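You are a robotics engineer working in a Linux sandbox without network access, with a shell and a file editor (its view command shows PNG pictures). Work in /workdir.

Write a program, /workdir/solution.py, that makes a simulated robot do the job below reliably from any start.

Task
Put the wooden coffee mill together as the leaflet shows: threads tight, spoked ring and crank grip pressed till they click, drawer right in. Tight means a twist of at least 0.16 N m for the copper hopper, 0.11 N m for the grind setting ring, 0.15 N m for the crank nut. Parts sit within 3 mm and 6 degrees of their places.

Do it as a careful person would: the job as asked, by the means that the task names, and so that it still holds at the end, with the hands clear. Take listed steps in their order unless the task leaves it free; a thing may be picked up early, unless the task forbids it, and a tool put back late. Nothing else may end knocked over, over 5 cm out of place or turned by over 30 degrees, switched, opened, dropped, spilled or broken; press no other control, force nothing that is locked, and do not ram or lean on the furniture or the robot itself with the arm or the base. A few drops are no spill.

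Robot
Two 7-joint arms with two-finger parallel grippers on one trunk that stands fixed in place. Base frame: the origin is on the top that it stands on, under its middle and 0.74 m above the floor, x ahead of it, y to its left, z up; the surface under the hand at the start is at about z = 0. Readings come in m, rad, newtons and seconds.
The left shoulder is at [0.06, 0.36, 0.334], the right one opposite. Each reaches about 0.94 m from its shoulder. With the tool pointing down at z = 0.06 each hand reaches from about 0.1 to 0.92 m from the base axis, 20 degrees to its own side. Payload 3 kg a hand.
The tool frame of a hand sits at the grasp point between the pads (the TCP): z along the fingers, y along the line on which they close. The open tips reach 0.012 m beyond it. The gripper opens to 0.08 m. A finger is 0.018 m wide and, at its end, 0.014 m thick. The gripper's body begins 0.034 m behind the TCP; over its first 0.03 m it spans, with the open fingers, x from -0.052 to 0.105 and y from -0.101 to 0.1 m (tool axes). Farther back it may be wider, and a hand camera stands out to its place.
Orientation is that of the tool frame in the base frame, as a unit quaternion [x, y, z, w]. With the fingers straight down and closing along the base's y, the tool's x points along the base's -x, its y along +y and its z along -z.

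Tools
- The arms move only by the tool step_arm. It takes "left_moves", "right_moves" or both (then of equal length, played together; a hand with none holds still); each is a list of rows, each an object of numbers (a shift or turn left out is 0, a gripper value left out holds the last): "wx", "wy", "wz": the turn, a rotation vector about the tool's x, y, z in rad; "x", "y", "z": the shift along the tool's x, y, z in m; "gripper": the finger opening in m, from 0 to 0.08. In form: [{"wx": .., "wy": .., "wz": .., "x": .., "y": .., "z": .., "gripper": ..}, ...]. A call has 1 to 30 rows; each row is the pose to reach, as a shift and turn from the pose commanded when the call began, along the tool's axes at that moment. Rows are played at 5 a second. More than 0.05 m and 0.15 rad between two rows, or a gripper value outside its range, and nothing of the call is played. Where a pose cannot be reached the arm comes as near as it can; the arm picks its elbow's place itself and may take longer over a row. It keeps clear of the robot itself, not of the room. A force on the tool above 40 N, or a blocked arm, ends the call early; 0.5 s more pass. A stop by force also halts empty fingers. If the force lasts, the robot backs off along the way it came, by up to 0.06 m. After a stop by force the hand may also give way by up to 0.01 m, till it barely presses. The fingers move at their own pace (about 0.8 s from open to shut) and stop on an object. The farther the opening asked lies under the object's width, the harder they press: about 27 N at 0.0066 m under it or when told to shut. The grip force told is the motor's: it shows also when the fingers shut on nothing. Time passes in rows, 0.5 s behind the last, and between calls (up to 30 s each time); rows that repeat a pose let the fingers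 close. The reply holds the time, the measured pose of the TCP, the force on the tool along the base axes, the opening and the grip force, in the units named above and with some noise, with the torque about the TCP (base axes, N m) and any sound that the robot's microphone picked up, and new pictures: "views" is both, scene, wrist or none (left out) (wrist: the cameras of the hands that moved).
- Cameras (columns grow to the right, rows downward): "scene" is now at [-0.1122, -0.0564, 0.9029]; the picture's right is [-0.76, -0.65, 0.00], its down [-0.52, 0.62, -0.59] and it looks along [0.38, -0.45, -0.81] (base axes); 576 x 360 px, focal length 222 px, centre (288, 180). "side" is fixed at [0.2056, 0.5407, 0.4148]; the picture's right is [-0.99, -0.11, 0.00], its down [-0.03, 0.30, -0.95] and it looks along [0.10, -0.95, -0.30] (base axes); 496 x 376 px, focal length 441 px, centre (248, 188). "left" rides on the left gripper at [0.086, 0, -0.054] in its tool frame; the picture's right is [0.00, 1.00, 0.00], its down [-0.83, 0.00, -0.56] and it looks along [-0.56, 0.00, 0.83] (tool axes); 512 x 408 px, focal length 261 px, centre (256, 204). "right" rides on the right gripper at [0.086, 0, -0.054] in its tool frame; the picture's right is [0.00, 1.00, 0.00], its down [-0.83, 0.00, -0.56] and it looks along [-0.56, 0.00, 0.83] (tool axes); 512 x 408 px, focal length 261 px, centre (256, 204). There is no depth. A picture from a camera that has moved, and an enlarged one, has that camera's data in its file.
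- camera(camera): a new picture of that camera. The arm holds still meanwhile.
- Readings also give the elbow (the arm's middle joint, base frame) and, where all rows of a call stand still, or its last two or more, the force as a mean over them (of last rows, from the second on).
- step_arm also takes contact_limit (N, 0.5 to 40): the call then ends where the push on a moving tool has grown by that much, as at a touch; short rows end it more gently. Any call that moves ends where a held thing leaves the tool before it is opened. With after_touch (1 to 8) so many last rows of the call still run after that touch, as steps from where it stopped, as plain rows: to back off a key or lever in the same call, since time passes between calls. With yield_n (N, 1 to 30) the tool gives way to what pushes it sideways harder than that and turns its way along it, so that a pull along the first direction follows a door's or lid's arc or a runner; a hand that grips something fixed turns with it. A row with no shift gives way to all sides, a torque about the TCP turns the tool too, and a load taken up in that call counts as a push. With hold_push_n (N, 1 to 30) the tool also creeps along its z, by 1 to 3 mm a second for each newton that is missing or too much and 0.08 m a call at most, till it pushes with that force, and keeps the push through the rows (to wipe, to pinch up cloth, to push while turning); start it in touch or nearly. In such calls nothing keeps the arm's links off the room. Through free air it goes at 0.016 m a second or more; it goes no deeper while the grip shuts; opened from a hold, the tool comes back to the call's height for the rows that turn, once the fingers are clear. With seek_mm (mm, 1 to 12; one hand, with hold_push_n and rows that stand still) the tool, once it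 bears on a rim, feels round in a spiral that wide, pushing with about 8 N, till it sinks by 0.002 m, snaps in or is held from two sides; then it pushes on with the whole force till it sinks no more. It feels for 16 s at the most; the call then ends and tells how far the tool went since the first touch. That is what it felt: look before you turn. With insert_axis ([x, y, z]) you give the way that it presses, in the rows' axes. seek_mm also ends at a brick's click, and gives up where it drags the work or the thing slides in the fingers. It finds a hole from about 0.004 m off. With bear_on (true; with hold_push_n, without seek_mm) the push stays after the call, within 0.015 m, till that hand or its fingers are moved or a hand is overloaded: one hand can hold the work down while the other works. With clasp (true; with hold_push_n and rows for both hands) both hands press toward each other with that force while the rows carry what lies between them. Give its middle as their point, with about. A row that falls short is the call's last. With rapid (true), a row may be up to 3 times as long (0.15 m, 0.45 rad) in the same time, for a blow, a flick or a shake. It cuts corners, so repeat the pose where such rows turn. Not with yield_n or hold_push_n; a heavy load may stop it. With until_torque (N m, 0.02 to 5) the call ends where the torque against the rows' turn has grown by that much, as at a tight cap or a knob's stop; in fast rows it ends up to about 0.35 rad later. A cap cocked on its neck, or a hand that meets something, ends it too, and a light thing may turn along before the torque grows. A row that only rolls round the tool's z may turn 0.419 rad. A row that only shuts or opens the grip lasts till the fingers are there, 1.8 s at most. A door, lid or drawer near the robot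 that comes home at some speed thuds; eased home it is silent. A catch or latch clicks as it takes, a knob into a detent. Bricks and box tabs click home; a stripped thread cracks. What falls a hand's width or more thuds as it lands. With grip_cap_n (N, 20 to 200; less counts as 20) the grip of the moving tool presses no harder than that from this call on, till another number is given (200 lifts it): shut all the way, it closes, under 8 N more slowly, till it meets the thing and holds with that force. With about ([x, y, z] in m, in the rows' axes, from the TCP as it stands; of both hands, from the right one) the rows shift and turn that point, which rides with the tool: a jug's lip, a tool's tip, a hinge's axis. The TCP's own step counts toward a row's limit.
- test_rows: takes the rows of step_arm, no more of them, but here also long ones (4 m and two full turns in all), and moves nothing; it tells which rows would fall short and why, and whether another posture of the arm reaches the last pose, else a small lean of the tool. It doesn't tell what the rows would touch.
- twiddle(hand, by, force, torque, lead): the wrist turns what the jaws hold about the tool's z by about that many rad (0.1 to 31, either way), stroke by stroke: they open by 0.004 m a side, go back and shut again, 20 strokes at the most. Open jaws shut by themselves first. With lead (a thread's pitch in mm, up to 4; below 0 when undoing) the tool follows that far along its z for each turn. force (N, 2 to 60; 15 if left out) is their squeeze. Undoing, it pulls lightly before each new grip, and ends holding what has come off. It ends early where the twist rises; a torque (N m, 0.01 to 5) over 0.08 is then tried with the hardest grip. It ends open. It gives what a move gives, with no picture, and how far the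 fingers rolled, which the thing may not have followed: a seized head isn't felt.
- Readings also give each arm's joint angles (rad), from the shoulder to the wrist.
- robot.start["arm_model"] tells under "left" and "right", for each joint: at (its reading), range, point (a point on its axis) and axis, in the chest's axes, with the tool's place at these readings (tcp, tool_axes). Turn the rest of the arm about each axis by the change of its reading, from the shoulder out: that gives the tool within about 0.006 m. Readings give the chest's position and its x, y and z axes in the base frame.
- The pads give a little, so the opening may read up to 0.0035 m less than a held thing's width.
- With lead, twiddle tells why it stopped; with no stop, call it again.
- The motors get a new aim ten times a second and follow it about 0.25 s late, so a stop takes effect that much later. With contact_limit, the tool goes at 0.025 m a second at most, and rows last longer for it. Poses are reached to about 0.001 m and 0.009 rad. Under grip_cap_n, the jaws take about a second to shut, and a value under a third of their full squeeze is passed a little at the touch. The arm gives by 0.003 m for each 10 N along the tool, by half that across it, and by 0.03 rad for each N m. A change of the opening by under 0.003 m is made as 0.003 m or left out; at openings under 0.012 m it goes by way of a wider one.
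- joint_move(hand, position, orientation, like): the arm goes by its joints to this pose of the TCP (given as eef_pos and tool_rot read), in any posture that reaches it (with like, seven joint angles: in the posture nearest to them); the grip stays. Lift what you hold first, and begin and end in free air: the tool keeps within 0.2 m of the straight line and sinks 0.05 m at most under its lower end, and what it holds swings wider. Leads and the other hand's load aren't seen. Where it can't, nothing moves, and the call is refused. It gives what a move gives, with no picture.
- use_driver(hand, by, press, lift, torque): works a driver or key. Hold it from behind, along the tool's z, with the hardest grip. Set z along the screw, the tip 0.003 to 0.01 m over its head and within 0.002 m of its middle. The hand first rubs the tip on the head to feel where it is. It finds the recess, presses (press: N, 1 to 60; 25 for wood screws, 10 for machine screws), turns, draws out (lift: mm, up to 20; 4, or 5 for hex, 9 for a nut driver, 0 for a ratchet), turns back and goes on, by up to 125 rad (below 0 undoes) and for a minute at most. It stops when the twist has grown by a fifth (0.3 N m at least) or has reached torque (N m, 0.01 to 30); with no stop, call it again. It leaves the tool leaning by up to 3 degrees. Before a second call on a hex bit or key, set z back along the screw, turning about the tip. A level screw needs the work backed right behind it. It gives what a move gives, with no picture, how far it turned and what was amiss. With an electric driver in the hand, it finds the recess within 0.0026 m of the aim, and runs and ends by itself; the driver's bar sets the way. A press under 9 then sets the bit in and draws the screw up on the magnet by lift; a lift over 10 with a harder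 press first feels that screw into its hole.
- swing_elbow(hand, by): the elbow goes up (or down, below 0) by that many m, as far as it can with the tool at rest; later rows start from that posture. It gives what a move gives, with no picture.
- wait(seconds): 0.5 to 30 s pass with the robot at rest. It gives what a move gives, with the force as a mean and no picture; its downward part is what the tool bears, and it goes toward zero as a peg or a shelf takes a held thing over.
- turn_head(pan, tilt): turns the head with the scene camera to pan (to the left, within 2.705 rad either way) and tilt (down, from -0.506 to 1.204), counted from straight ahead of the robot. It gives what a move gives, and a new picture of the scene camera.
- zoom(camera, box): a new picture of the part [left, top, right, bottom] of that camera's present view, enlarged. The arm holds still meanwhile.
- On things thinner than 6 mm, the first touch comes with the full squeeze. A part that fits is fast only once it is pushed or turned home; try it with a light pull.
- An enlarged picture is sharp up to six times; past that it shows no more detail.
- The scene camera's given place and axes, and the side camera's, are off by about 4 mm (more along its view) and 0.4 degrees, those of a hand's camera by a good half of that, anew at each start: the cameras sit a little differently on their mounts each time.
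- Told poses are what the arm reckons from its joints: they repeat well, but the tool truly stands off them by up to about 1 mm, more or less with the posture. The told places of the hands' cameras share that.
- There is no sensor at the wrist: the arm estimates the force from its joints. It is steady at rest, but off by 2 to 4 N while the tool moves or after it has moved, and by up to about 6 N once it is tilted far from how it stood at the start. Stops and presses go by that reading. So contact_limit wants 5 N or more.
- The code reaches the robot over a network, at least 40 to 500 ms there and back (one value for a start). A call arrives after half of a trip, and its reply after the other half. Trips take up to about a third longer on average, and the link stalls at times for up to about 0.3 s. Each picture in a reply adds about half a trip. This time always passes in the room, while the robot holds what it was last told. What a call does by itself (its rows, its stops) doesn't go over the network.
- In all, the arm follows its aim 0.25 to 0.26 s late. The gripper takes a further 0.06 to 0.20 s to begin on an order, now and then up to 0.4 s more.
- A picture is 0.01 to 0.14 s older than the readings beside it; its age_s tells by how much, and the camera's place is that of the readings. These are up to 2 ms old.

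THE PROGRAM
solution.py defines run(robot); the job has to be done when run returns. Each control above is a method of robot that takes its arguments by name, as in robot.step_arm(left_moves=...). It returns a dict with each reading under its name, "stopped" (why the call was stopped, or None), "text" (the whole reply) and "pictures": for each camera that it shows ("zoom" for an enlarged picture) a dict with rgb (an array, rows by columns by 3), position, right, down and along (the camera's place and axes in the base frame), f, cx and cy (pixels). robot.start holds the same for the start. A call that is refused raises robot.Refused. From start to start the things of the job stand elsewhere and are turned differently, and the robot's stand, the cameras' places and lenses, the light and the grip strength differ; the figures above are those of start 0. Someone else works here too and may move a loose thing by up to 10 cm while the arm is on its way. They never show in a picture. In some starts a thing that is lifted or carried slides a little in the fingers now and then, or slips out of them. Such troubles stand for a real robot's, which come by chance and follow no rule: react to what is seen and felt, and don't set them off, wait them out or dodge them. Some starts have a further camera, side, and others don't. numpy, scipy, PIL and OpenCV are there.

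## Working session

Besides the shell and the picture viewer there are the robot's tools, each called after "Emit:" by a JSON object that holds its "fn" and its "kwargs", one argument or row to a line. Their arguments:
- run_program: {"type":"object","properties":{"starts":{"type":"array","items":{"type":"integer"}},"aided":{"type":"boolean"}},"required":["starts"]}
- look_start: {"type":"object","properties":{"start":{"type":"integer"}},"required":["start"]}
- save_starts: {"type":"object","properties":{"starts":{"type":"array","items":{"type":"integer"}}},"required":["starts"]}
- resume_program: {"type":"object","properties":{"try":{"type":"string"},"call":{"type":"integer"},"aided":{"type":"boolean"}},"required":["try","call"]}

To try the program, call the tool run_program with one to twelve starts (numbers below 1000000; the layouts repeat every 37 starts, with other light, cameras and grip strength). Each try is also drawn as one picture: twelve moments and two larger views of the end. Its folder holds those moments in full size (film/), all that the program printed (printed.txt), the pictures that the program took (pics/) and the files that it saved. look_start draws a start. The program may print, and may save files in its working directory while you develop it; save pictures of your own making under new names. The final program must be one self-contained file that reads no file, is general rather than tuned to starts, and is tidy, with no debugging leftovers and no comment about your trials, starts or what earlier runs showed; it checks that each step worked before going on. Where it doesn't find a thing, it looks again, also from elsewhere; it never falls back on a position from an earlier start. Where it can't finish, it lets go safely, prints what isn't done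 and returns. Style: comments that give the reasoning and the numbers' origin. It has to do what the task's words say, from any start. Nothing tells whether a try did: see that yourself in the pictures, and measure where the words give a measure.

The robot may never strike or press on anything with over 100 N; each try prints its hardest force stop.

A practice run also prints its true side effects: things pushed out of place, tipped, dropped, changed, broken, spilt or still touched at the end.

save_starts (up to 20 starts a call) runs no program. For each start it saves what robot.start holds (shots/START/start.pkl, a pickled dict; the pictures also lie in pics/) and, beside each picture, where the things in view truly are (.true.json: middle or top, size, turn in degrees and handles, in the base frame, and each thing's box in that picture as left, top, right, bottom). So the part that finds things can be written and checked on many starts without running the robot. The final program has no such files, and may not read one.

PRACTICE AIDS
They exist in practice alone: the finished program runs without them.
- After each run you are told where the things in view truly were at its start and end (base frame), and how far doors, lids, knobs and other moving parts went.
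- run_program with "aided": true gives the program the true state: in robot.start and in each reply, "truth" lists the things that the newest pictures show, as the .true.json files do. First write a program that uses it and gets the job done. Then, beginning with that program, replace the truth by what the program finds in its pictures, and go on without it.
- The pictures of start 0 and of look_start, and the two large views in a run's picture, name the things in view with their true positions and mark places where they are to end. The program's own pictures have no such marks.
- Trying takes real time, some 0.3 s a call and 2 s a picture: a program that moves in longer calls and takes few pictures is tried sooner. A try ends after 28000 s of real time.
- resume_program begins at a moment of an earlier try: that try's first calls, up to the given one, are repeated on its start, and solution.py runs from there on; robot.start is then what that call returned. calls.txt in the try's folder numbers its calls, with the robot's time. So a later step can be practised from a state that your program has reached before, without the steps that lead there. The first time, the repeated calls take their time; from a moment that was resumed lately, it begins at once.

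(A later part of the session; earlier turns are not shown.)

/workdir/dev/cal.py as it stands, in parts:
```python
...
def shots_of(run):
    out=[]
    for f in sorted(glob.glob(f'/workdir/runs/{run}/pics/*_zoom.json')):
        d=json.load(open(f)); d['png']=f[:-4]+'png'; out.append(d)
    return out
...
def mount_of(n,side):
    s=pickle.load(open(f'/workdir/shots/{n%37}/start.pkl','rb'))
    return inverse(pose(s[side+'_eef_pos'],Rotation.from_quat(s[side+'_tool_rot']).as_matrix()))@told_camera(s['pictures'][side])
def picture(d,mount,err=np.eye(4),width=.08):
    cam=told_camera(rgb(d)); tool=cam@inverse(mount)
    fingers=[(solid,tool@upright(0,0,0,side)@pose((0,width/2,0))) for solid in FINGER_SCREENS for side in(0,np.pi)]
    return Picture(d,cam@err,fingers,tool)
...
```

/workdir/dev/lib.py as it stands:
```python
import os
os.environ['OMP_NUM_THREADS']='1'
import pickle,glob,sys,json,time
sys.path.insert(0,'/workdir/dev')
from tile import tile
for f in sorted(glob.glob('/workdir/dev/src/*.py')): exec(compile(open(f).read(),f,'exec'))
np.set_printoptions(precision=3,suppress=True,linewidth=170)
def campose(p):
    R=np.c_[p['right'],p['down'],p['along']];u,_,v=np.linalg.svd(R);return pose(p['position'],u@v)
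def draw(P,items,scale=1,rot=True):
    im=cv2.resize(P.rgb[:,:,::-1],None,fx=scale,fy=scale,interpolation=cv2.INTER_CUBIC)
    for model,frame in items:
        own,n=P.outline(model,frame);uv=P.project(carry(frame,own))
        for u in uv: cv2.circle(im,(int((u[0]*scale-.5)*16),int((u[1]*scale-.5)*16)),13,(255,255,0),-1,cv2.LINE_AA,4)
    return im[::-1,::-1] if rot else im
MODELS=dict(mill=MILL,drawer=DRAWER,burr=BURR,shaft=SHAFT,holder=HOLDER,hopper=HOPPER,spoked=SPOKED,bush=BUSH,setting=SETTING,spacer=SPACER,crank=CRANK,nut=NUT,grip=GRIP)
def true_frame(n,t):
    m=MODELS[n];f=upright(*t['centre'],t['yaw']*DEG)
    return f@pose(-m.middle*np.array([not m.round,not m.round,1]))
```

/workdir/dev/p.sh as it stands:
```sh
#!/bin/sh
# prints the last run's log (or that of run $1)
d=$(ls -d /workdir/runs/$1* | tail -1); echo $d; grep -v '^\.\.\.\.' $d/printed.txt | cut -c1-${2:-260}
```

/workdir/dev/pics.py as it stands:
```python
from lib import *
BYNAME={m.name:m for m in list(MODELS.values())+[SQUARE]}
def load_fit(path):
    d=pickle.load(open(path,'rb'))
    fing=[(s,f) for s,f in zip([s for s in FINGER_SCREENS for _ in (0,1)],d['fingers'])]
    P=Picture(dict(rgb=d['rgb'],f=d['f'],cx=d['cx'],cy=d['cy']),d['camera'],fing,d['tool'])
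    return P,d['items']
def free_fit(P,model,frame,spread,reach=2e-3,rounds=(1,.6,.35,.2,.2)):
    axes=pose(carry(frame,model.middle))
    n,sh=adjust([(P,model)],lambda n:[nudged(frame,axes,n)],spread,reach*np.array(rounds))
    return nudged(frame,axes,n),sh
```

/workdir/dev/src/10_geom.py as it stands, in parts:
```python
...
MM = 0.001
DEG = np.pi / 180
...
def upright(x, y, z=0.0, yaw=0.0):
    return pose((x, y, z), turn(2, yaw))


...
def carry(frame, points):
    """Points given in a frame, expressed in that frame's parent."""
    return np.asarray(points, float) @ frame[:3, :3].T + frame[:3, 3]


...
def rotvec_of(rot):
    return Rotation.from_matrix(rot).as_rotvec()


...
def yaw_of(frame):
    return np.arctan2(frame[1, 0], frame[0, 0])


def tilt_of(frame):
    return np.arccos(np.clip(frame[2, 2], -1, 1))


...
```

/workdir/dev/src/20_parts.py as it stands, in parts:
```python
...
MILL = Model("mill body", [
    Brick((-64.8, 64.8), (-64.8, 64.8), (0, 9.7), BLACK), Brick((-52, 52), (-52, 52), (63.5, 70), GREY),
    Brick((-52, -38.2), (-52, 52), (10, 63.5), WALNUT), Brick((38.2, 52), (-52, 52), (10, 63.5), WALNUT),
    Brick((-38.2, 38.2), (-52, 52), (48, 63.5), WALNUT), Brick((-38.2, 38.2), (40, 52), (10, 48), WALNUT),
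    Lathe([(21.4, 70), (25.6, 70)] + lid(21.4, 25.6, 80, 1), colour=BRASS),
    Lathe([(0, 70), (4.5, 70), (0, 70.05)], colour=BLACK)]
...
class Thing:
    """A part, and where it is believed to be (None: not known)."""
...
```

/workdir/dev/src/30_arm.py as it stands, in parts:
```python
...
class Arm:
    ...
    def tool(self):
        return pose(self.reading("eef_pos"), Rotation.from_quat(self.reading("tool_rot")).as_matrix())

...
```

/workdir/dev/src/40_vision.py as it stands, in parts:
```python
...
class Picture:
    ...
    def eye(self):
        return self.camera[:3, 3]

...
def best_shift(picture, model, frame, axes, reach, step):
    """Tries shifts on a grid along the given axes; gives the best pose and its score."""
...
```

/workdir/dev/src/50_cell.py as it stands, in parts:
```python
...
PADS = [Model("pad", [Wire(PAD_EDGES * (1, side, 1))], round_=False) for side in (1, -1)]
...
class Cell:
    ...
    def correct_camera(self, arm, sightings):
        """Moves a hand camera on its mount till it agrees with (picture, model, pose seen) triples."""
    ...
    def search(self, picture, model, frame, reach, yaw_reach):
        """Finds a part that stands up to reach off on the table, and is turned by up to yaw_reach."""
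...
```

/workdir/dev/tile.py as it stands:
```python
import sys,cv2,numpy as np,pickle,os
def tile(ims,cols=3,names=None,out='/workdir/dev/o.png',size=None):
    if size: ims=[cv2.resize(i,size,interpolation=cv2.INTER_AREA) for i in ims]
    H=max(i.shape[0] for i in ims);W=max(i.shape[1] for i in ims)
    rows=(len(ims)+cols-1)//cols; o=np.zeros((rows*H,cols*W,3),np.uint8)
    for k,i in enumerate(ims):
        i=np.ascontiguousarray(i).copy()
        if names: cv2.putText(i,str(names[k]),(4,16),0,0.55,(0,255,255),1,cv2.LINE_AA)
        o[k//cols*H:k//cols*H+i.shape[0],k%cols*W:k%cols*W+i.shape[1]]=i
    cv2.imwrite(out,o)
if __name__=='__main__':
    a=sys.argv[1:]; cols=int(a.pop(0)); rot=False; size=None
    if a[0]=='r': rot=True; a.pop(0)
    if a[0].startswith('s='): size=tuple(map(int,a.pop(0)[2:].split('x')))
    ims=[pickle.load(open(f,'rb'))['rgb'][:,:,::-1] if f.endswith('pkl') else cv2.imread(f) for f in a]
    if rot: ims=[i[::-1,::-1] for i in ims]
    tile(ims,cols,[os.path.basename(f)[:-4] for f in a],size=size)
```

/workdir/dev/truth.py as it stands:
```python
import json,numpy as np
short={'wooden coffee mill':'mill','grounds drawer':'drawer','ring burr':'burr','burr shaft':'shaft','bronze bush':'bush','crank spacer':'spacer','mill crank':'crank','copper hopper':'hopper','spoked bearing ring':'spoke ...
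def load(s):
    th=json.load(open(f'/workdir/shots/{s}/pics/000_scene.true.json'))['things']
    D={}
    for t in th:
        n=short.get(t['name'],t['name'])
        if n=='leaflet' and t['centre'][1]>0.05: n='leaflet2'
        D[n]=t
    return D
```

View /workdir/dev/o.png

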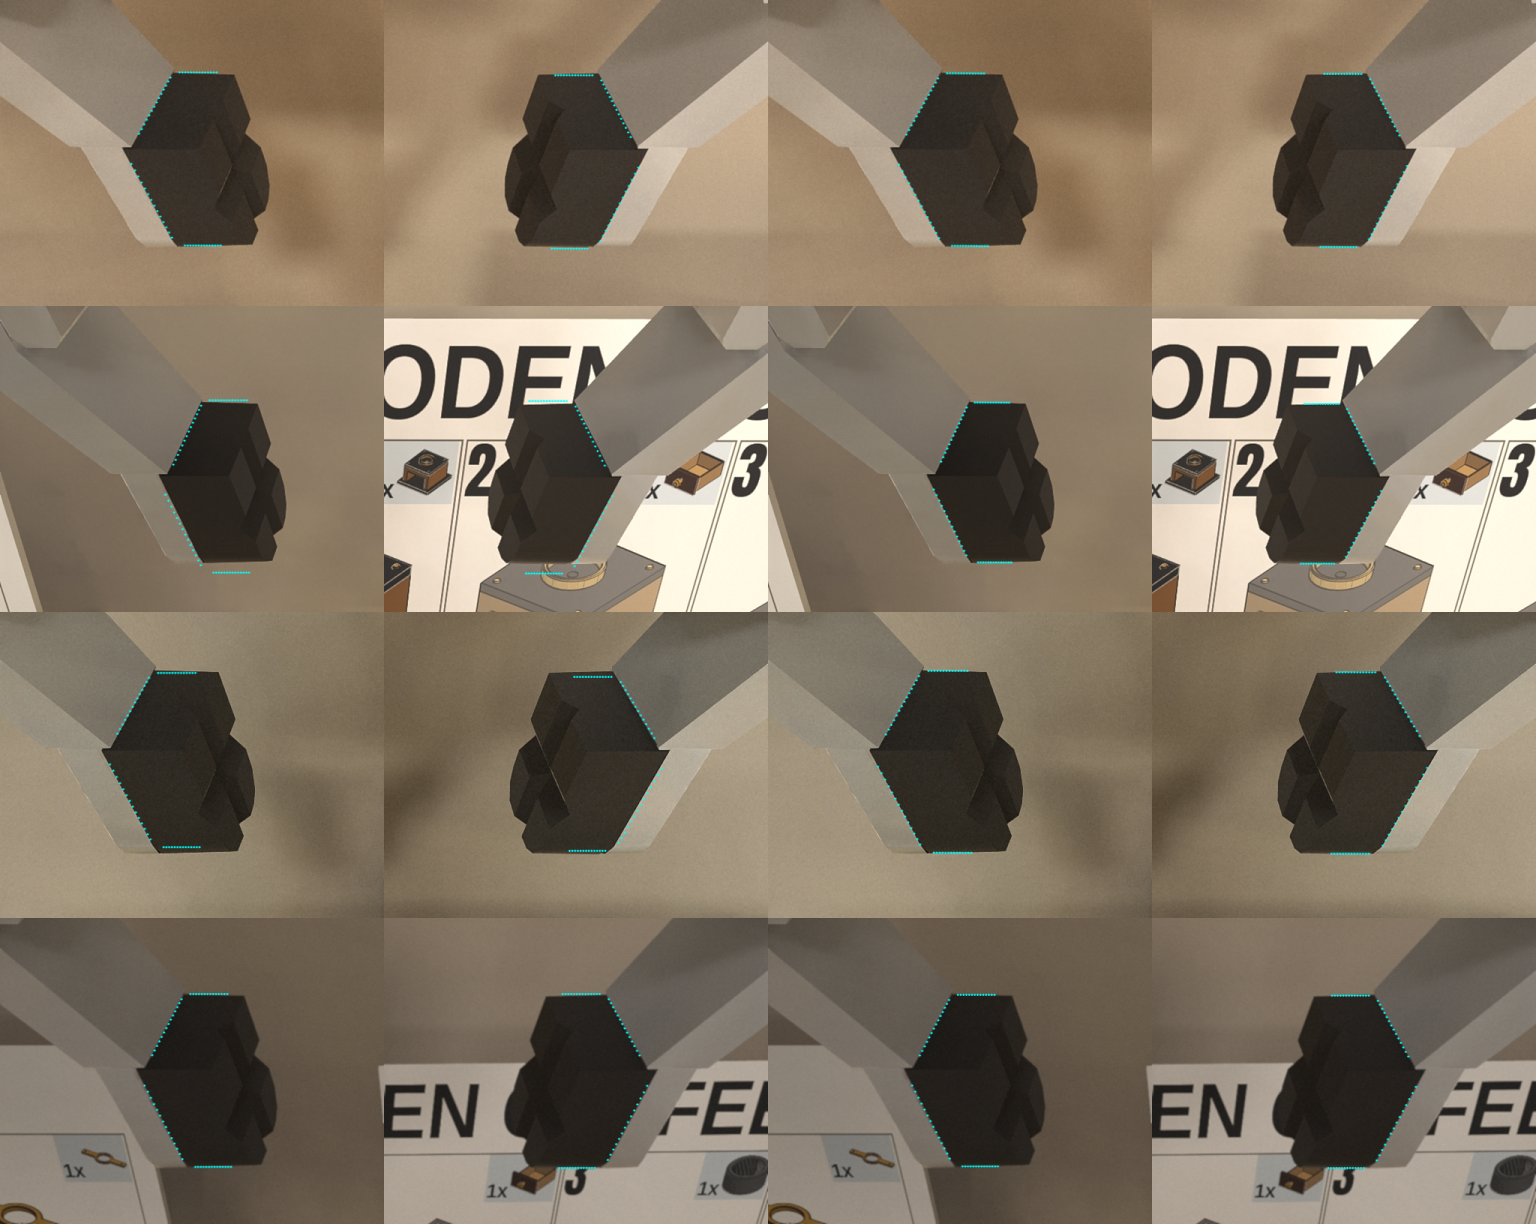

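```bash
cd /workdir/dev; cat > t.py <<'E'
from cal import *
from pics import free_fit
import truth as TR
np.set_printoptions(precision=1)
for n,side in((8,'left'),(21,'left'),(28,'left'),(3,'left'),(8,'right'),(21,'right'),(28,'right'),(3,'right')):
    run=f'034_start{n}'; S=shots_of(run)[5*(side=='right'):]; m=mount_of(n,side)
    sight=[]
    for k in(0,1):
        P=picture(S[k],m); P.screens=[]
        sight.append((P,PADS[k],best_shift(P,PADS[k],P.tool,P.camera[:3,:2].T,10*MM,.5*MM)[0]))
    c=SimpleNamespace(mill=Thing(MILL,np.eye(4)),mount_error={1:np.eye(4)},set_mill=lambda f:None)
    Cell.correct_camera(c,1,sight); e=c.mount_error[1]
    t=TR.load(n)['mill']; f0=upright(*t['centre'][:2],0,t['yaw']*DEG); print(n,side,t['centre'],e[:3,3]*1e3)
    for k in(2,3,4):
        P=picture(S[k],m,e); f,sh=Cell.search(None,P,MILL,f0,.01,.03); g,sh2=free_fit(P,MILL,f,[.005]*3+[.03]*3)
        top=lambda f: carry(f,(0,0,.07))
        print('   yaw %4.0f tilt %2.0f'%(yaw_of(P.tool)/DEG,180-tilt_of(P.tool)/DEG),'level',(top(f)-top(f0))*1e3,'%.2f'%sh,' free',(top(g)-top(f0))*1e3,'tilt world',rotvec_of(g[:3,:3]@f0[:3,:3].T)*1e3,'tool',rotvec_of(g[:3,:3]@f0[:3,:3].T)@P.tool[:3,:3]*1e3,'%.2f'%sh2)
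E
python3 t.py; grep RESULT /tmp/feas/all.txt | tail -n +14
```

```text
8 left [0.419, -0.117, 0.04] [ 0.3  1.  -0.3]
   yaw -119 tilt  0 level [-1.3 -0.8 -0.5] 0.91  free [-1.2 -0.6 -0.8] tilt world [-4.5  1.8  7.3] tool [ 0.6  4.8 -7.3] 0.93
   yaw  126 tilt  0 level [ 2.  -1.1 -0.4] 0.93  free [ 2.1 -1.3 -0.7] tilt world [ 4.2 -0.6  7.3] tool [-2.9  3.  -7.3] 0.93
   yaw   12 tilt  0 level [-0.  -4.  -0.8] 0.91  free [-0.2 -4.  -1.3] tilt world [-2.8 -3.   6.2] tool [-3.3  2.4 -6.2] 0.91
21 left [0.391, -0.104, 0.04] [ 0.8  0.6 -7.4]
   yaw -121 tilt  0 level [ 1.6 -0.8 -0.6] 0.93  free [ 1.7 -0.6 -1. ] tilt world [-2.7  4.8  7.6] tool [-2.8  4.8 -7.6] 0.94
   yaw  125 tilt  0 level [ 0.1  1.  -0.8] 0.92  free [ 0.2  0.8 -1.2] tilt world [2.8 3.8 8.6] tool [ 1.5  4.4 -8.6] 0.93
   yaw   10 tilt  0 level [ 2.4  1.4 -0.8] 0.92  free [ 2.3  1.4 -1.2] tilt world [ 0.2 -0.   7.2] tool [ 0.1  0.  -7.2] 0.92
28 left [0.389, -0.117, 0.04] [-0.3  1.5  3.9]
   yaw -121 tilt  0 level [ 1.7  0.3 -1. ] 0.94  free [ 1.8  0.6 -1.5] tilt world [-2.1  1.5  0.6] tool [-0.2  2.6 -0.6] 0.94
   yaw  124 tilt  0 level [-0.4  0.6 -0.6] 0.95  free [-0.3  0.5 -0.9] tilt world [2.2 0.3 0.6] tool [-1.   2.  -0.6] 0.96
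   yaw   10 tilt  0 level [ 0.6  2.8 -0.9] 0.92  free [ 0.4  2.8 -1.4] tilt world [-4.2 -1.7 -0.1] tool [-4.4  0.9  0.1] 0.93
3 left [0.423, -0.133, 0.04] [ 1.5  1.2 -0.7]
   yaw -120 tilt  0 level [-0.9  1.3 -0.5] 0.94  free [-0.8  1.4 -0.8] tilt world [-3.2  3.2 -5.9] tool [-1.2  4.3  5.9] 0.92
   yaw  126 tilt  0 level [ 0.1 -1.5 -0.3] 0.89  free [ 0.1 -1.6 -0.6] tilt world [ 5.5  6.4 -5.1] tool [2.  8.3 5.1] 0.91
   yaw   11 tilt  0 level [-2.5 -1.3 -0.7] 0.92  free [-2.7 -1.3 -1.4] tilt world [ 0.8 -1.3 -7.2] tool [0.6 1.4 7.2] 0.91
8 right [0.419, -0.117, 0.04] [-2.9 -1.4 -1.6]
   yaw   97 tilt  0 level [-1.1 -0.4 -1.3] 0.95  free [-1.  -0.8 -2. ] tilt world [-1.1  0.9  1.8] tool [ 1.1 -1.  -1.8] 0.97
   yaw -148 tilt  0 level [ 0.1 -0.4 -1.1] 0.93  free [ 0.4 -0.2 -1.7] tilt world [-1.5  1.3  1.6] tool [ 0.6  1.9 -1.6] 0.94
   yaw  -34 tilt  0 level [-0.1  0.6 -1.1] 0.94  free [-0.4  0.9 -1.7] tilt world [-5.8 -0.9  1.2] tool [-4.3  4.  -1.2] 0.95
21 right [0.391, -0.104, 0.04] [ 3.3 -0.6  6. ]
   yaw  -30 tilt  0 level [-1.8  1.2 -1.2] 0.93  free [-2.1  1.4 -1.9] tilt world [-3.6 -2.3  0.9] tool [-1.9  3.8 -0.8] 0.94
   yaw -145 tilt  0 level [ 0.4  0.6 -1.2] 0.92  free [ 0.7  0.7 -1.8] tilt world [-0.1  2.6  1.6] tool [-1.4  2.2 -1.6] 0.94
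   yaw  101 tilt  0 level [-1.1 -1.2 -1.1] 0.94  free [-1.  -1.5 -1.7] tilt world [0.5 3.8 1.4] tool [ 3.6  1.2 -1.4] 0.95
28 right [0.389, -0.117, 0.04] [0.2 1.5 3. ]
   yaw  100 tilt  0 level [-1.1 -2.1 -0.8] 0.94  free [-1.1 -2.2 -1.2] tilt world [-5.1 -0.2 -1.5] tool [ 0.7 -5.   1.5] 0.92
   yaw -146 tilt  0 level [-0.6  1.4 -0.9] 0.93  free [-0.4  1.5 -1.4] tilt world [-1.4 -0.  -2. ] tool [1.1 0.8 2. ] 0.93
   yaw  -31 tilt  0 level [-3.6  0.5 -1.2] 0.92  free [-3.9  0.7 -2. ] tilt world [-3.6  0.1 -2. ] tool [-3.1  1.8  2. ] 0.92
3 right [0.423, -0.133, 0.04] [-1.1  0.2  6.3]
   yaw  -36 tilt  0 level [ 1.  -0.8 -0.6] 0.91  free [ 0.7 -0.7 -1.2] tilt world [-0.7 -7.1 -9.1] tool [3.6 6.2 9.1] 0.91
   yaw -150 tilt  0 level [ 0.6 -0.5 -0.6] 0.93  free [ 0.8 -0.4 -1. ] tilt world [ -3.    4.3 -11.2] tool [ 0.5  5.2 11.2] 0.93
   yaw   95 tilt  0 level [ 1.  -0.3 -0.7] 0.91  free [ 1.  -0.5 -1.2] tilt world [  4.2   2.2 -10.9] tool [ 1.8  4.5 10.9] 0.94
```

```bash
cd /workdir
dev/p.sh 034_start21 190 | sed -n '/crank nut/,$p' | grep -v "fit0" | tail -42; dev/p.sh 034_start3 190 | grep -E "heard"
```

```text
[468] ===== crank nut
[468] plan crank nut right cost 1.8+0.9 w24 pitch 0 in way [] uses [('r', 0.9)] 0.2s
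[480]   guide [-0.08  0.02 -0.  ]
[482]   landed crank nut [  0.24  -0.59 174.59]
[486] twiddle r {'by': 31, 'force': 15, 'torque': 0.25, 'lead': 0.8} [390.3 -99.8 190.9] F [-2.6, -0.8, -2.3] T [-0.05, -0.15, 0.03] w 37.4 | fingers rolled: 19.722 / strokes: 7
[487] twiddle r {'by': 31, 'force': 15, 'torque': 0.25, 'lead': 0.8} [390.2 -99.8 189.1] F [-1.3, 1.5, -1.9] T [-0.16, -0.2, 0.12] w 37.8 | fingers rolled: 15.708 / strokes: 6
[488] twiddle r {'by': 31, 'force': 15, 'torque': 0.25, 'lead': 0.8} [389.8 -99.5 188.6] F [-3.6, -0.5, -2.4] T [-0.03, -0.35, 0.15] w 37.8 | fingers rolled: 5.009 / strokes: 4 / stopped: th
[489] twiddle r {'by': 31, 'force': 15, 'torque': 0.25, 'lead': 0.8} [389.8 -99.5 188.9] F [-1.6, -1.5, 0.0] T [0.02, -0.15, 0.05] w 37.8 | fingers rolled: 0.838 / strokes: 2 / stopped: the 
[502] done [('body', -91.0, 0, 0.0), ('hopper', -43.0, 0, 0.07), ('ring', 133.0, 0, 0.121), ('ring', 61.0, 0, 0.133), ('shaft', 177.0, 1, 0.058), ('crank', 98.0, 1, 0.161), ('nut', 159.0, 1,
[502] ===== crank grip
[504] plan crank grip None uses [('r', 0.8), ('l', 1.1)] 0.2s
[504]   move crank grip left cost 2.2+1.8 w29 pitch -35 in way [] [0.22 0.18] -> [ 0.25 -0.01] 0.7s
[521] step_arm l {'contact_limit': 7.0} [253.1 -15.1  24.4] F [1.0, 1.5, 0.2] T [-0.19, 0.06, -0.02] w 27.0 | stopped in row 12 (left hand): touch
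[525] plan crank grip right cost 1.3+0.6 w29 pitch 0 in way [] uses [('r', 0.6)] 0.2s
[541]   guide [-0.05  0.23  0.  ]
[543]   landed crank grip [-71.35 -11.42 171.19]
[552] step_arm r {'grip_cap_n': 24} [378.6 -26.6 184.6] F [-3.1, -1.2, 0.5] T [-0.1, 0.33, -0.01] w 46.8 | heard: snap
[575] done [('body', -91.0, 0, 0.0), ('hopper', -43.0, 0, 0.07), ('ring', 135.0, 0, 0.121), ('ring', 64.0, 0, 0.133), ('shaft', -13.0, 0, 0.059), ('crank', -92.0, 0, 0.162), ('nut', -31.0, 0
[582] push [ 386.2 -173.3  218.5] yaw 88.1 F [0.9, -1.5, 5.4] T [-0.14, 0.06, -0.03] w 14.4
[583] push [ 387.1 -173.3  218.2] yaw 88.1 F [-0.5, -2.4, 7.4] T [-0.13, -0.05, 0.05] w 14.4
[584] push [ 386.9 -174.1  217.8] yaw 88.1 F [0.5, -0.6, 8.4] T [-0.16, 0.05, 0.08] w 14.4
[585] push [ 387.1 -174.   217.8] yaw 88.1 F [0.4, -1.2, 9.0] T [-0.16, 0.06, 0.09] w 14.4
[586] push [ 387.2 -174.2  217.5] yaw 88.1 F [1.0, -2.0, 11.2] T [-0.22, 0.09, 0.09] w 14.4
[587] push [ 387.  -174.6  217. ] yaw 88.1 F [0.1, -2.3, 12.3] T [-0.14, 0.05, 0.07] w 14.4
[588] push [ 387.  -174.6  217. ] yaw 88.1 F [0.2, -2.3, 12.3] T [-0.14, 0.05, 0.07] w 14.4
[589] push [ 386.7 -174.4  216.9] yaw 88.1 F [0.6, -4.0, 13.6] T [-0.12, 0.01, 0.05] w 14.4
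[591] popped [('body', -91.0, 0, 0.0), ('hopper', -43.0, 0, 0.07), ('ring', 136.0, 0, 0.121), ('ring', 64.0, 0, 0.133), ('shaft', -14.0, 1, 0.058), ('crank', -93.0, 1, 0.161), ('nut', -32.0,
[597] step_arm l {'contact_limit': 7.0} [391.9 -99.7 165.5] F [0.2, -0.1, -0.4] T [0.09, 0.09, 0.05] w 31.0 | stopped in row 19 (left hand): touch
[598] step_arm l {'contact_limit': 7.0} [392.  -99.7 165.5] F [0.8, 0.1, 0.1] T [0.08, 0.19, 0.0] w 31.0 | stopped in row 5 (left hand): touch
Traceback (most recent call last):
  File "solution.py", line 1832, in press_ring
    self.press(arm)
    ~~~~~~~~~~^^^^^
  File "solution.py", line 1808, in press
    raise Trouble("no click was heard")
<run_path>.Trouble: no click was heard
[608] end [('body', -91.0, 0, 0.0), ('hopper', -43.0, 0, 0.07), ('ring', 136.0, 0, 0.12), ('ring', 65.0, 0, 0.132), ('shaft', -13.0, 1, 0.058), ('crank', -92.0, 1, 0.16), ('nut', -31.0, 1, 0
[280] step_arm l {'contact_limit': 30} [ 425.3 -133.   146.8] F [2.8, 4.8, 20.9] T [0.17, -0.12, 0.12] w 21.3 | heard: snap
[421] step_arm r {'contact_limit': 7.0} [ 429.4 -136.1  184.6] F [-3.9, -1.1, -1.8] T [0.1, -0.27, 0.19] w 17.8 | heard: pop / stopped in row 3 (right hand): touch
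```

```bash
cd /workdir/runs; python3 ../dev/tile.py 3 034_start3/fit026*.jpg 034_start3/fit034*.jpg 034_start3/fit055*.jpg 034_start3/fit057*.jpg 034_start3/fit049*.jpg 034_start21/fit084*.jpg;  ../dev/p.sh 034_start3 170 | sed -n '/^\[5[0-9]\]/,/^\[72/p' | head -20
```

```text
[56]   fit011 in hand moved [-0.19 -0.45  0.03] [ 0.06  0.17 -0.  ] [0.83, 0.82, 0.81, 0.76]
[61]   fit012 grind setting ring at [134.13 -58.74  -0.19] yaw 160.0 tilt 0.0 share 0.92
[61] plan drawer left cost 2.9+1.2 w74 pitch -15 in way [] uses [('l', 0.8), ('l', 1.2), ('r', 2.4)] 0.3s
[63]   fit013 mill at [ 422.   -133.74   -0.47] yaw -91.5 tilt 0.0 share 0.93
[66]   fit014 drawer at [ 286.93 -411.69   -0.71] yaw 167.6 tilt 0.0 share 0.80
[68] step_arm l {'contact_limit': 7.0} [ 291.7 -391.8   49. ] F [1.1, -0.2, 1.5] T [0.03, -0.1, -0.03] w 79.9 | stopped in row 4 (left hand): touch
[69] step_arm l {'contact_limit': 7.0} [ 292.1 -391.6   48.8] F [1.6, -0.4, 1.2] T [0.04, -0.17, 0.02] w 79.9 | stopped in row 8 (left hand): touch
[69] TROUBLE the hand met something on its way to the drawer
[72]   truth drawer ([0.321, -0.337, 0.022], 160.0, 0, [0.0, 0.044])
```

View /workdir/dev/o.png

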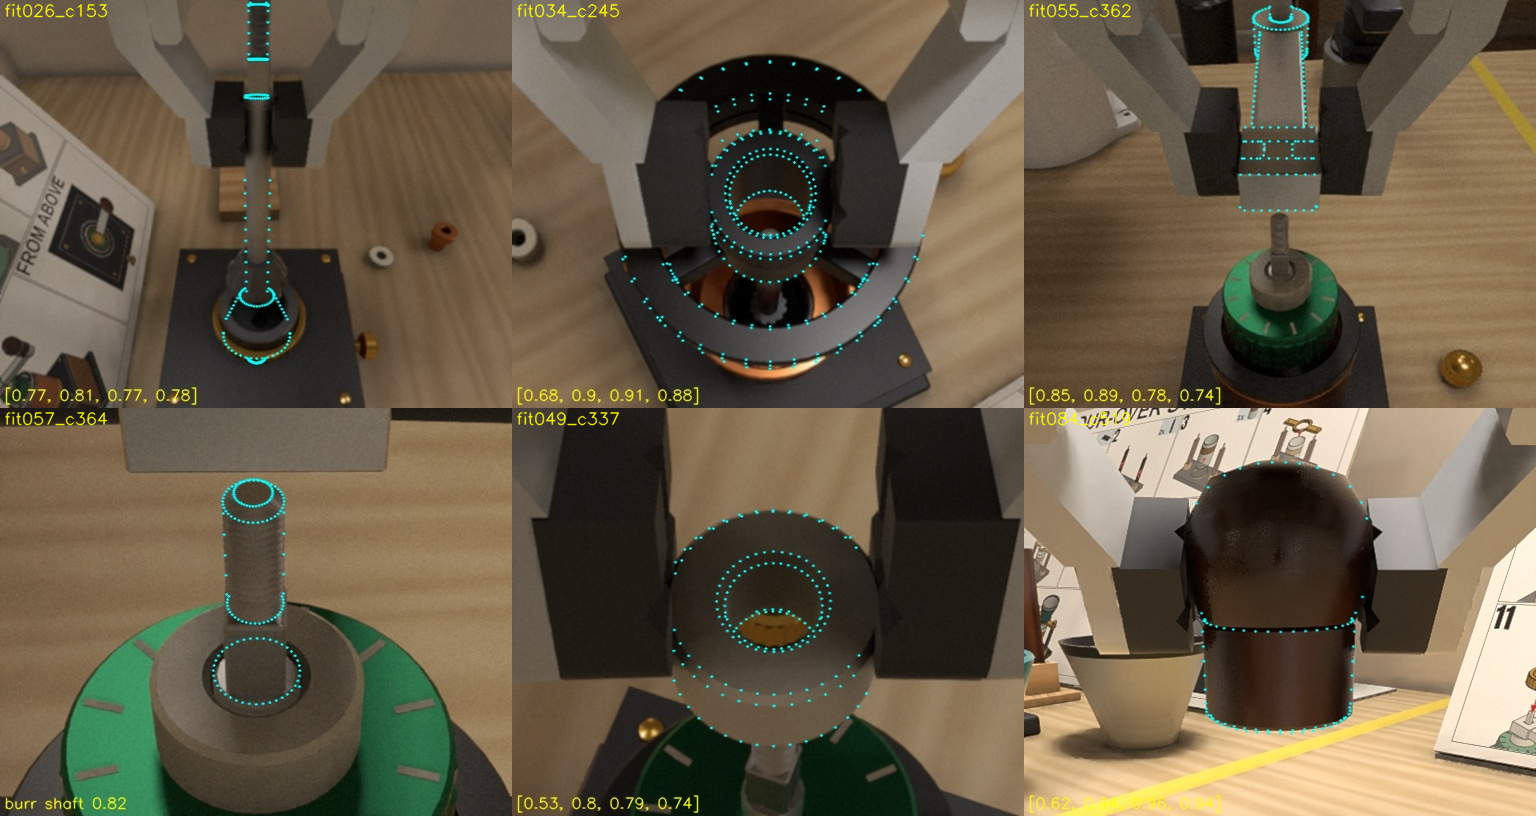

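```bash
cd /workdir; dev/p.sh 034_start21 230 | grep -E "heard|sq \[|=====" ; dev/p.sh 034_start21 170 | sed -n '/^\[23[6-9]\]/,/^\[25[0-9]\]/p' | grep -v fit0;  dev/p.sh 034_start21 170 | sed -n '/===== grind/,/===== crank spacer/p' | grep -v fit0 | tail -22; dev/p.sh 034_start3 170 | sed -n '/^\[40[6-9]\]/,/^\[423\]/p' | grep -v fit0
```

```text
[24] ===== drawer
[70] ===== ring burr
[147] ===== burr shaft
[166] ===== copper hopper
[226] ===== spoked ring
[247] step_arm r {'contact_limit': 30} [ 390.3 -100.4  146.6] F [-6.8, -8.3, 28.4] T [-0.22, 0.03, -0.02] w 22.0 | heard: snap
[249] ===== bronze bush
[288] ===== grind setting ring
[346] ===== crank spacer
[417] step_arm l {} [395.  -96.2 210.7] F [-0.2, 0.8, -1.5] T [-0.1, 0.08, -0.1] w 18.4 | heard: pop
[428] ===== crank
[434] sq [('body', -91.0, 0, 0.0), ('hopper', -43.0, 0, 0.07), ('ring', 133.0, 0, 0.121), ('ring', 61.0, 0, 0.133), ('shaft', -104.0, 0, 0.058), ('crank', -33.0, 0, 0.0), ('nut', 176.0, 0, 0.0), ('grip', -6.0, 84, -0.008)]
[468] ===== crank nut
[502] ===== crank grip
[552] step_arm r {'grip_cap_n': 24} [378.6 -26.6 184.6] F [-3.1, -1.2, 0.5] T [-0.1, 0.33, -0.01] w 46.8 | heard: snap
    raise Trouble("no click was heard")
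<run_path>.Trouble: no click was heard
[237]   guide [0. 0. 0.]
[239] step_arm r {'contact_limit': 7.0} [390.1 -99.9 151.9] F [-2.7, -0.5, 2.5] T [-0.06, -0.07, 0.02] w 22.0 | stopped in row 16 (right hand): touch
[240] step_arm r {'contact_limit': 7.0} [ 390.6 -100.3  151.1] F [-3.1, -0.6, 2.8] T [-0.08, -0.03, 0.0] w 22.0 | stopped in row 5 (right hand): touch
[241] step_arm r {'contact_limit': 7.0} [ 390.7 -101.1  150.3] F [-2.3, -0.5, 1.1] T [-0.12, -0.1, -0.1] w 22.0 | stopped in row 4 (right hand): touch
[241]   landed spoked ring [  1.13   0.79 123.86]
[247] step_arm r {'contact_limit': 30} [ 390.3 -100.4  146.6] F [-6.8, -8.3, 28.4] T [-0.22, 0.03, -0.02] w 22.0 | heard: snap
[249] ===== bronze bush
[249] plan bronze bush left cost 2.8+1.5 w20 pitch 0 in way [] uses [('l', 1.5), ('r', 2.0)] 1.0s
[308] step_arm l {'contact_limit': 7.0} [392.  -97.1 175. ] F [0.7, 0.5, 0.6] T [-0.18, 0.13, 0.01] w 37.4 | stopped in row 5 (left hand): touch
[312]   guide [ 0.01  0.22 -0.  ]
[314] step_arm l {'contact_limit': 7.0} [391.  -97.1 175.1] F [1.4, 0.9, 0.3] T [-0.18, 0.29, -0.02] w 37.4 | stopped in row 6 (left hand): touch
[315] step_arm l {'contact_limit': 7.0} [391.  -97.1 175.1] F [0.5, 0.7, 0.2] T [-0.21, 0.09, -0.06] w 37.4 | stopped in row 7 (left hand): touch
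[317] step_arm l {'contact_limit': 7.0} [391.4 -97.5 175.1] F [0.6, 0.2, -0.2] T [-0.1, 0.12, -0.02] w 37.4 | stopped in row 10 (left hand): touch
[318] step_arm l {'contact_limit': 7.0} [391.3 -97.7 175.1] F [0.5, 1.9, 0.0] T [-0.28, 0.04, -0.01] w 37.4 | stopped in row 7 (left hand): touch
[320] step_arm l {'contact_limit': 7.0} [391.2 -96.4 175. ] F [0.2, 0.1, -0.4] T [-0.08, 0.1, -0.08] w 37.4 | stopped in row 9 (left hand): touch
[321] step_arm l {'contact_limit': 7.0} [391.4 -96.4 175. ] F [-0.6, -0.5, 0.0] T [-0.08, -0.03, -0.03] w 37.4 | stopped in row 7 (left hand): touch
[325]   guide [ 0.02  0.49 -0.  ]
[327] step_arm l {'contact_limit': 7.0} [391.  -96.3 175. ] F [-0.8, -1.2, -0.4] T [-0.15, 0.04, -0.12] w 37.4 | stopped in row 5 (left hand): touch
[328] step_arm l {'contact_limit': 7.0} [390.7 -96.1 175. ] F [0.5, -2.9, 0.6] T [-0.06, -0.01, -0.03] w 37.4 | stopped in row 7 (left hand): touch
[330] step_arm l {'contact_limit': 7.0} [391.7 -96.3 175.1] F [-0.7, -1.4, 1.2] T [-0.15, 0.01, -0.02] w 37.4 | stopped in row 8 (left hand): touch
[331] step_arm l {'contact_limit': 7.0} [391.6 -96.3 175.1] F [-0.9, -1.4, 0.6] T [-0.13, 0.04, 0.01] w 37.4 | stopped in row 5 (left hand): touch
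[333] step_arm l {'contact_limit': 7.0} [391.6 -96.6 175.1] F [0.3, -0.1, 0.6] T [-0.05, 0.03, 0.06] w 37.4 | stopped in row 9 (left hand): touch
[334] step_arm l {'contact_limit': 7.0} [391.4 -96.4 175.1] F [0.6, 0.1, 0.9] T [-0.12, 0.07, 0.02] w 37.4 | stopped in row 7 (left hand): touch
[336] step_arm l {'contact_limit': 7.0} [391.2 -99.  160. ] F [-0.3, -1.5, -0.3] T [-0.1, 0.1, 0.03] w 37.4 | stopped in row 27 (left hand): touch
[337] step_arm l {'contact_limit': 7.0} [391.3 -98.7 160.2] F [-0.6, -2.3, 0.8] T [-0.13, 0.06, -0.01] w 37.4 | stopped in row 5 (left hand): touch
[337]   landed grind setting ring [  1.7   -0.18 138.74]
[338] twiddle l {'by': 31, 'force': 15, 'torque': 0.2, 'lead': 1.5} [ 390.3 -101.4  157. ] F [-0.1, 0.9, -1.5] T [-0.11, 0.09, -0.02] w 57.2 | fingers rolled: 19.024 / st
[339] twiddle l {'by': 31, 'force': 15, 'torque': 0.2, 'lead': 1.5} [ 390.1 -101.   156.5] F [-0.1, -0.2, -0.9] T [0.06, -0.04, -0.05] w 57.2 | fingers rolled: 3.211 / st
[340] twiddle l {'by': 31, 'force': 15, 'torque': 0.2, 'lead': 1.5} [ 390.2 -100.8  156.3] F [-0.5, 0.0, -1.0] T [-0.01, 0.03, -0.01] w 57.2 | fingers rolled: 0.035 / str
[346] ===== crank spacer
[406]   guide [-0.13 -0.37  0.  ]
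[408] step_arm r {'contact_limit': 7.0} [ 430.3 -134.8  197.1] F [-3.1, -0.7, -0.6] T [0.01, -0.18, 0.24] w 17.8 | stopped in row 13 (right hand): touch
[409] step_arm r {'contact_limit': 7.0} [ 430.2 -134.7  197.1] F [-2.3, 0.6, -1.5] T [-0.2, -0.15, 0.35] w 17.8 | stopped in row 5 (right hand): touch
[411] step_arm r {'contact_limit': 7.0} [ 428.1 -135.7  184.7] F [-2.0, -0.7, -1.7] T [-0.16, -0.27, 0.19] w 17.8 | stopped in row 23 (right hand): touch
[412] step_arm r {'contact_limit': 7.0} [ 428.1 -135.6  184.7] F [-2.3, -1.6, -1.3] T [-0.09, -0.37, 0.16] w 17.8 | stopped in row 4 (right hand): touch
[414] step_arm r {'contact_limit': 7.0} [ 428.5 -135.   184.5] F [-5.2, 0.9, -1.2] T [-0.09, -0.16, 0.24] w 17.8 | stopped in row 7 (right hand): touch
[415] step_arm r {'contact_limit': 7.0} [ 428.5 -134.9  184.4] F [-3.6, 0.2, 0.5] T [-0.01, 0.01, 0.22] w 17.8 | stopped in row 4 (right hand): touch
[417] step_arm r {'contact_limit': 7.0} [ 428.6 -134.   184.8] F [-4.7, -1.3, -2.4] T [-0.08, -0.21, 0.22] w 17.8 | stopped in row 5 (right hand): touch
[418] step_arm r {'contact_limit': 7.0} [ 428.6 -134.   184.7] F [-5.1, -1.8, -0.7] T [0.0, -0.27, 0.17] w 17.8 | stopped in row 4 (right hand): touch
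[420] step_arm r {'contact_limit': 7.0} [ 428.5 -135.8  184.7] F [-6.9, -0.7, 0.6] T [0.01, -0.18, 0.36] w 17.8 | stopped in row 6 (right hand): touch
[421] step_arm r {'contact_limit': 7.0} [ 429.4 -136.1  184.6] F [-3.9, -1.1, -1.8] T [0.1, -0.27, 0.19] w 17.8 | heard: pop / stopped in row 3 (right hand): touch
```

```bash
cd /workdir; ls dev dev/src; wc -l dev/src/*.py; grep RESULT /tmp/feas/all.txt; pgrep -af feas
```

```text
dev:
build.sh
cal.py
f0.txt
f1.txt
feas.py
hooks.py
kin0.py
lay0.png
lay1.png
layouts.py
leaf.png
lib.py
meas.py
mkstate.py
mont.py
o.png
o1.png
o2.png
o3.png
off.py
ortho.py
p.sh
pics.py
src
src_v1
st.py
state.py
sv.py
t.py
t2.py
t3.py
t4.py
t5.py
tile.py
truth.py
wire.py
wire2.py
x1.py
x10.py
x11.py
x2.py
x3.py
x4.py
x5.py
x6.py
x7.py
x8.py
x9.py
x_cell.py
x_kin.py
x_lib.py

dev/src:
10_geom.py
15_solids.py
20_parts.py
30_arm.py
40_vision.py
50_cell.py
55_planning.py
60_handling.py
70_job.py
  145 dev/src/10_geom.py
  124 dev/src/15_solids.py
  148 dev/src/20_parts.py
  377 dev/src/30_arm.py
  182 dev/src/40_vision.py
  164 dev/src/50_cell.py
  202 dev/src/55_planning.py
  189 dev/src/60_handling.py
  445 dev/src/70_job.py
 1976 total
RESULT 0 FAIL Trouble('no hand can take the bronze bush to its place') 28s
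RESULT 1 ok 63s 336 calls
RESULT 2 FAIL Trouble('no hand can take the crank grip to its place') 68s
RESULT 3 ok 31s 326 calls
RESULT 4 ok 20s 321 calls
RESULT 5 ok 33s 325 calls
RESULT 6 ok 26s 306 calls
RESULT 7 FAIL Trouble('no hand can take the crank grip to its place') 20s
RESULT 8 ok 18s 287 calls
RESULT 9 ok 29s 335 calls
RESULT 10 ok 32s 340 calls
RESULT 11 FAIL Trouble('no hand can take the bronze bush to its place') 17s
RESULT 12 ok 24s 303 calls
```

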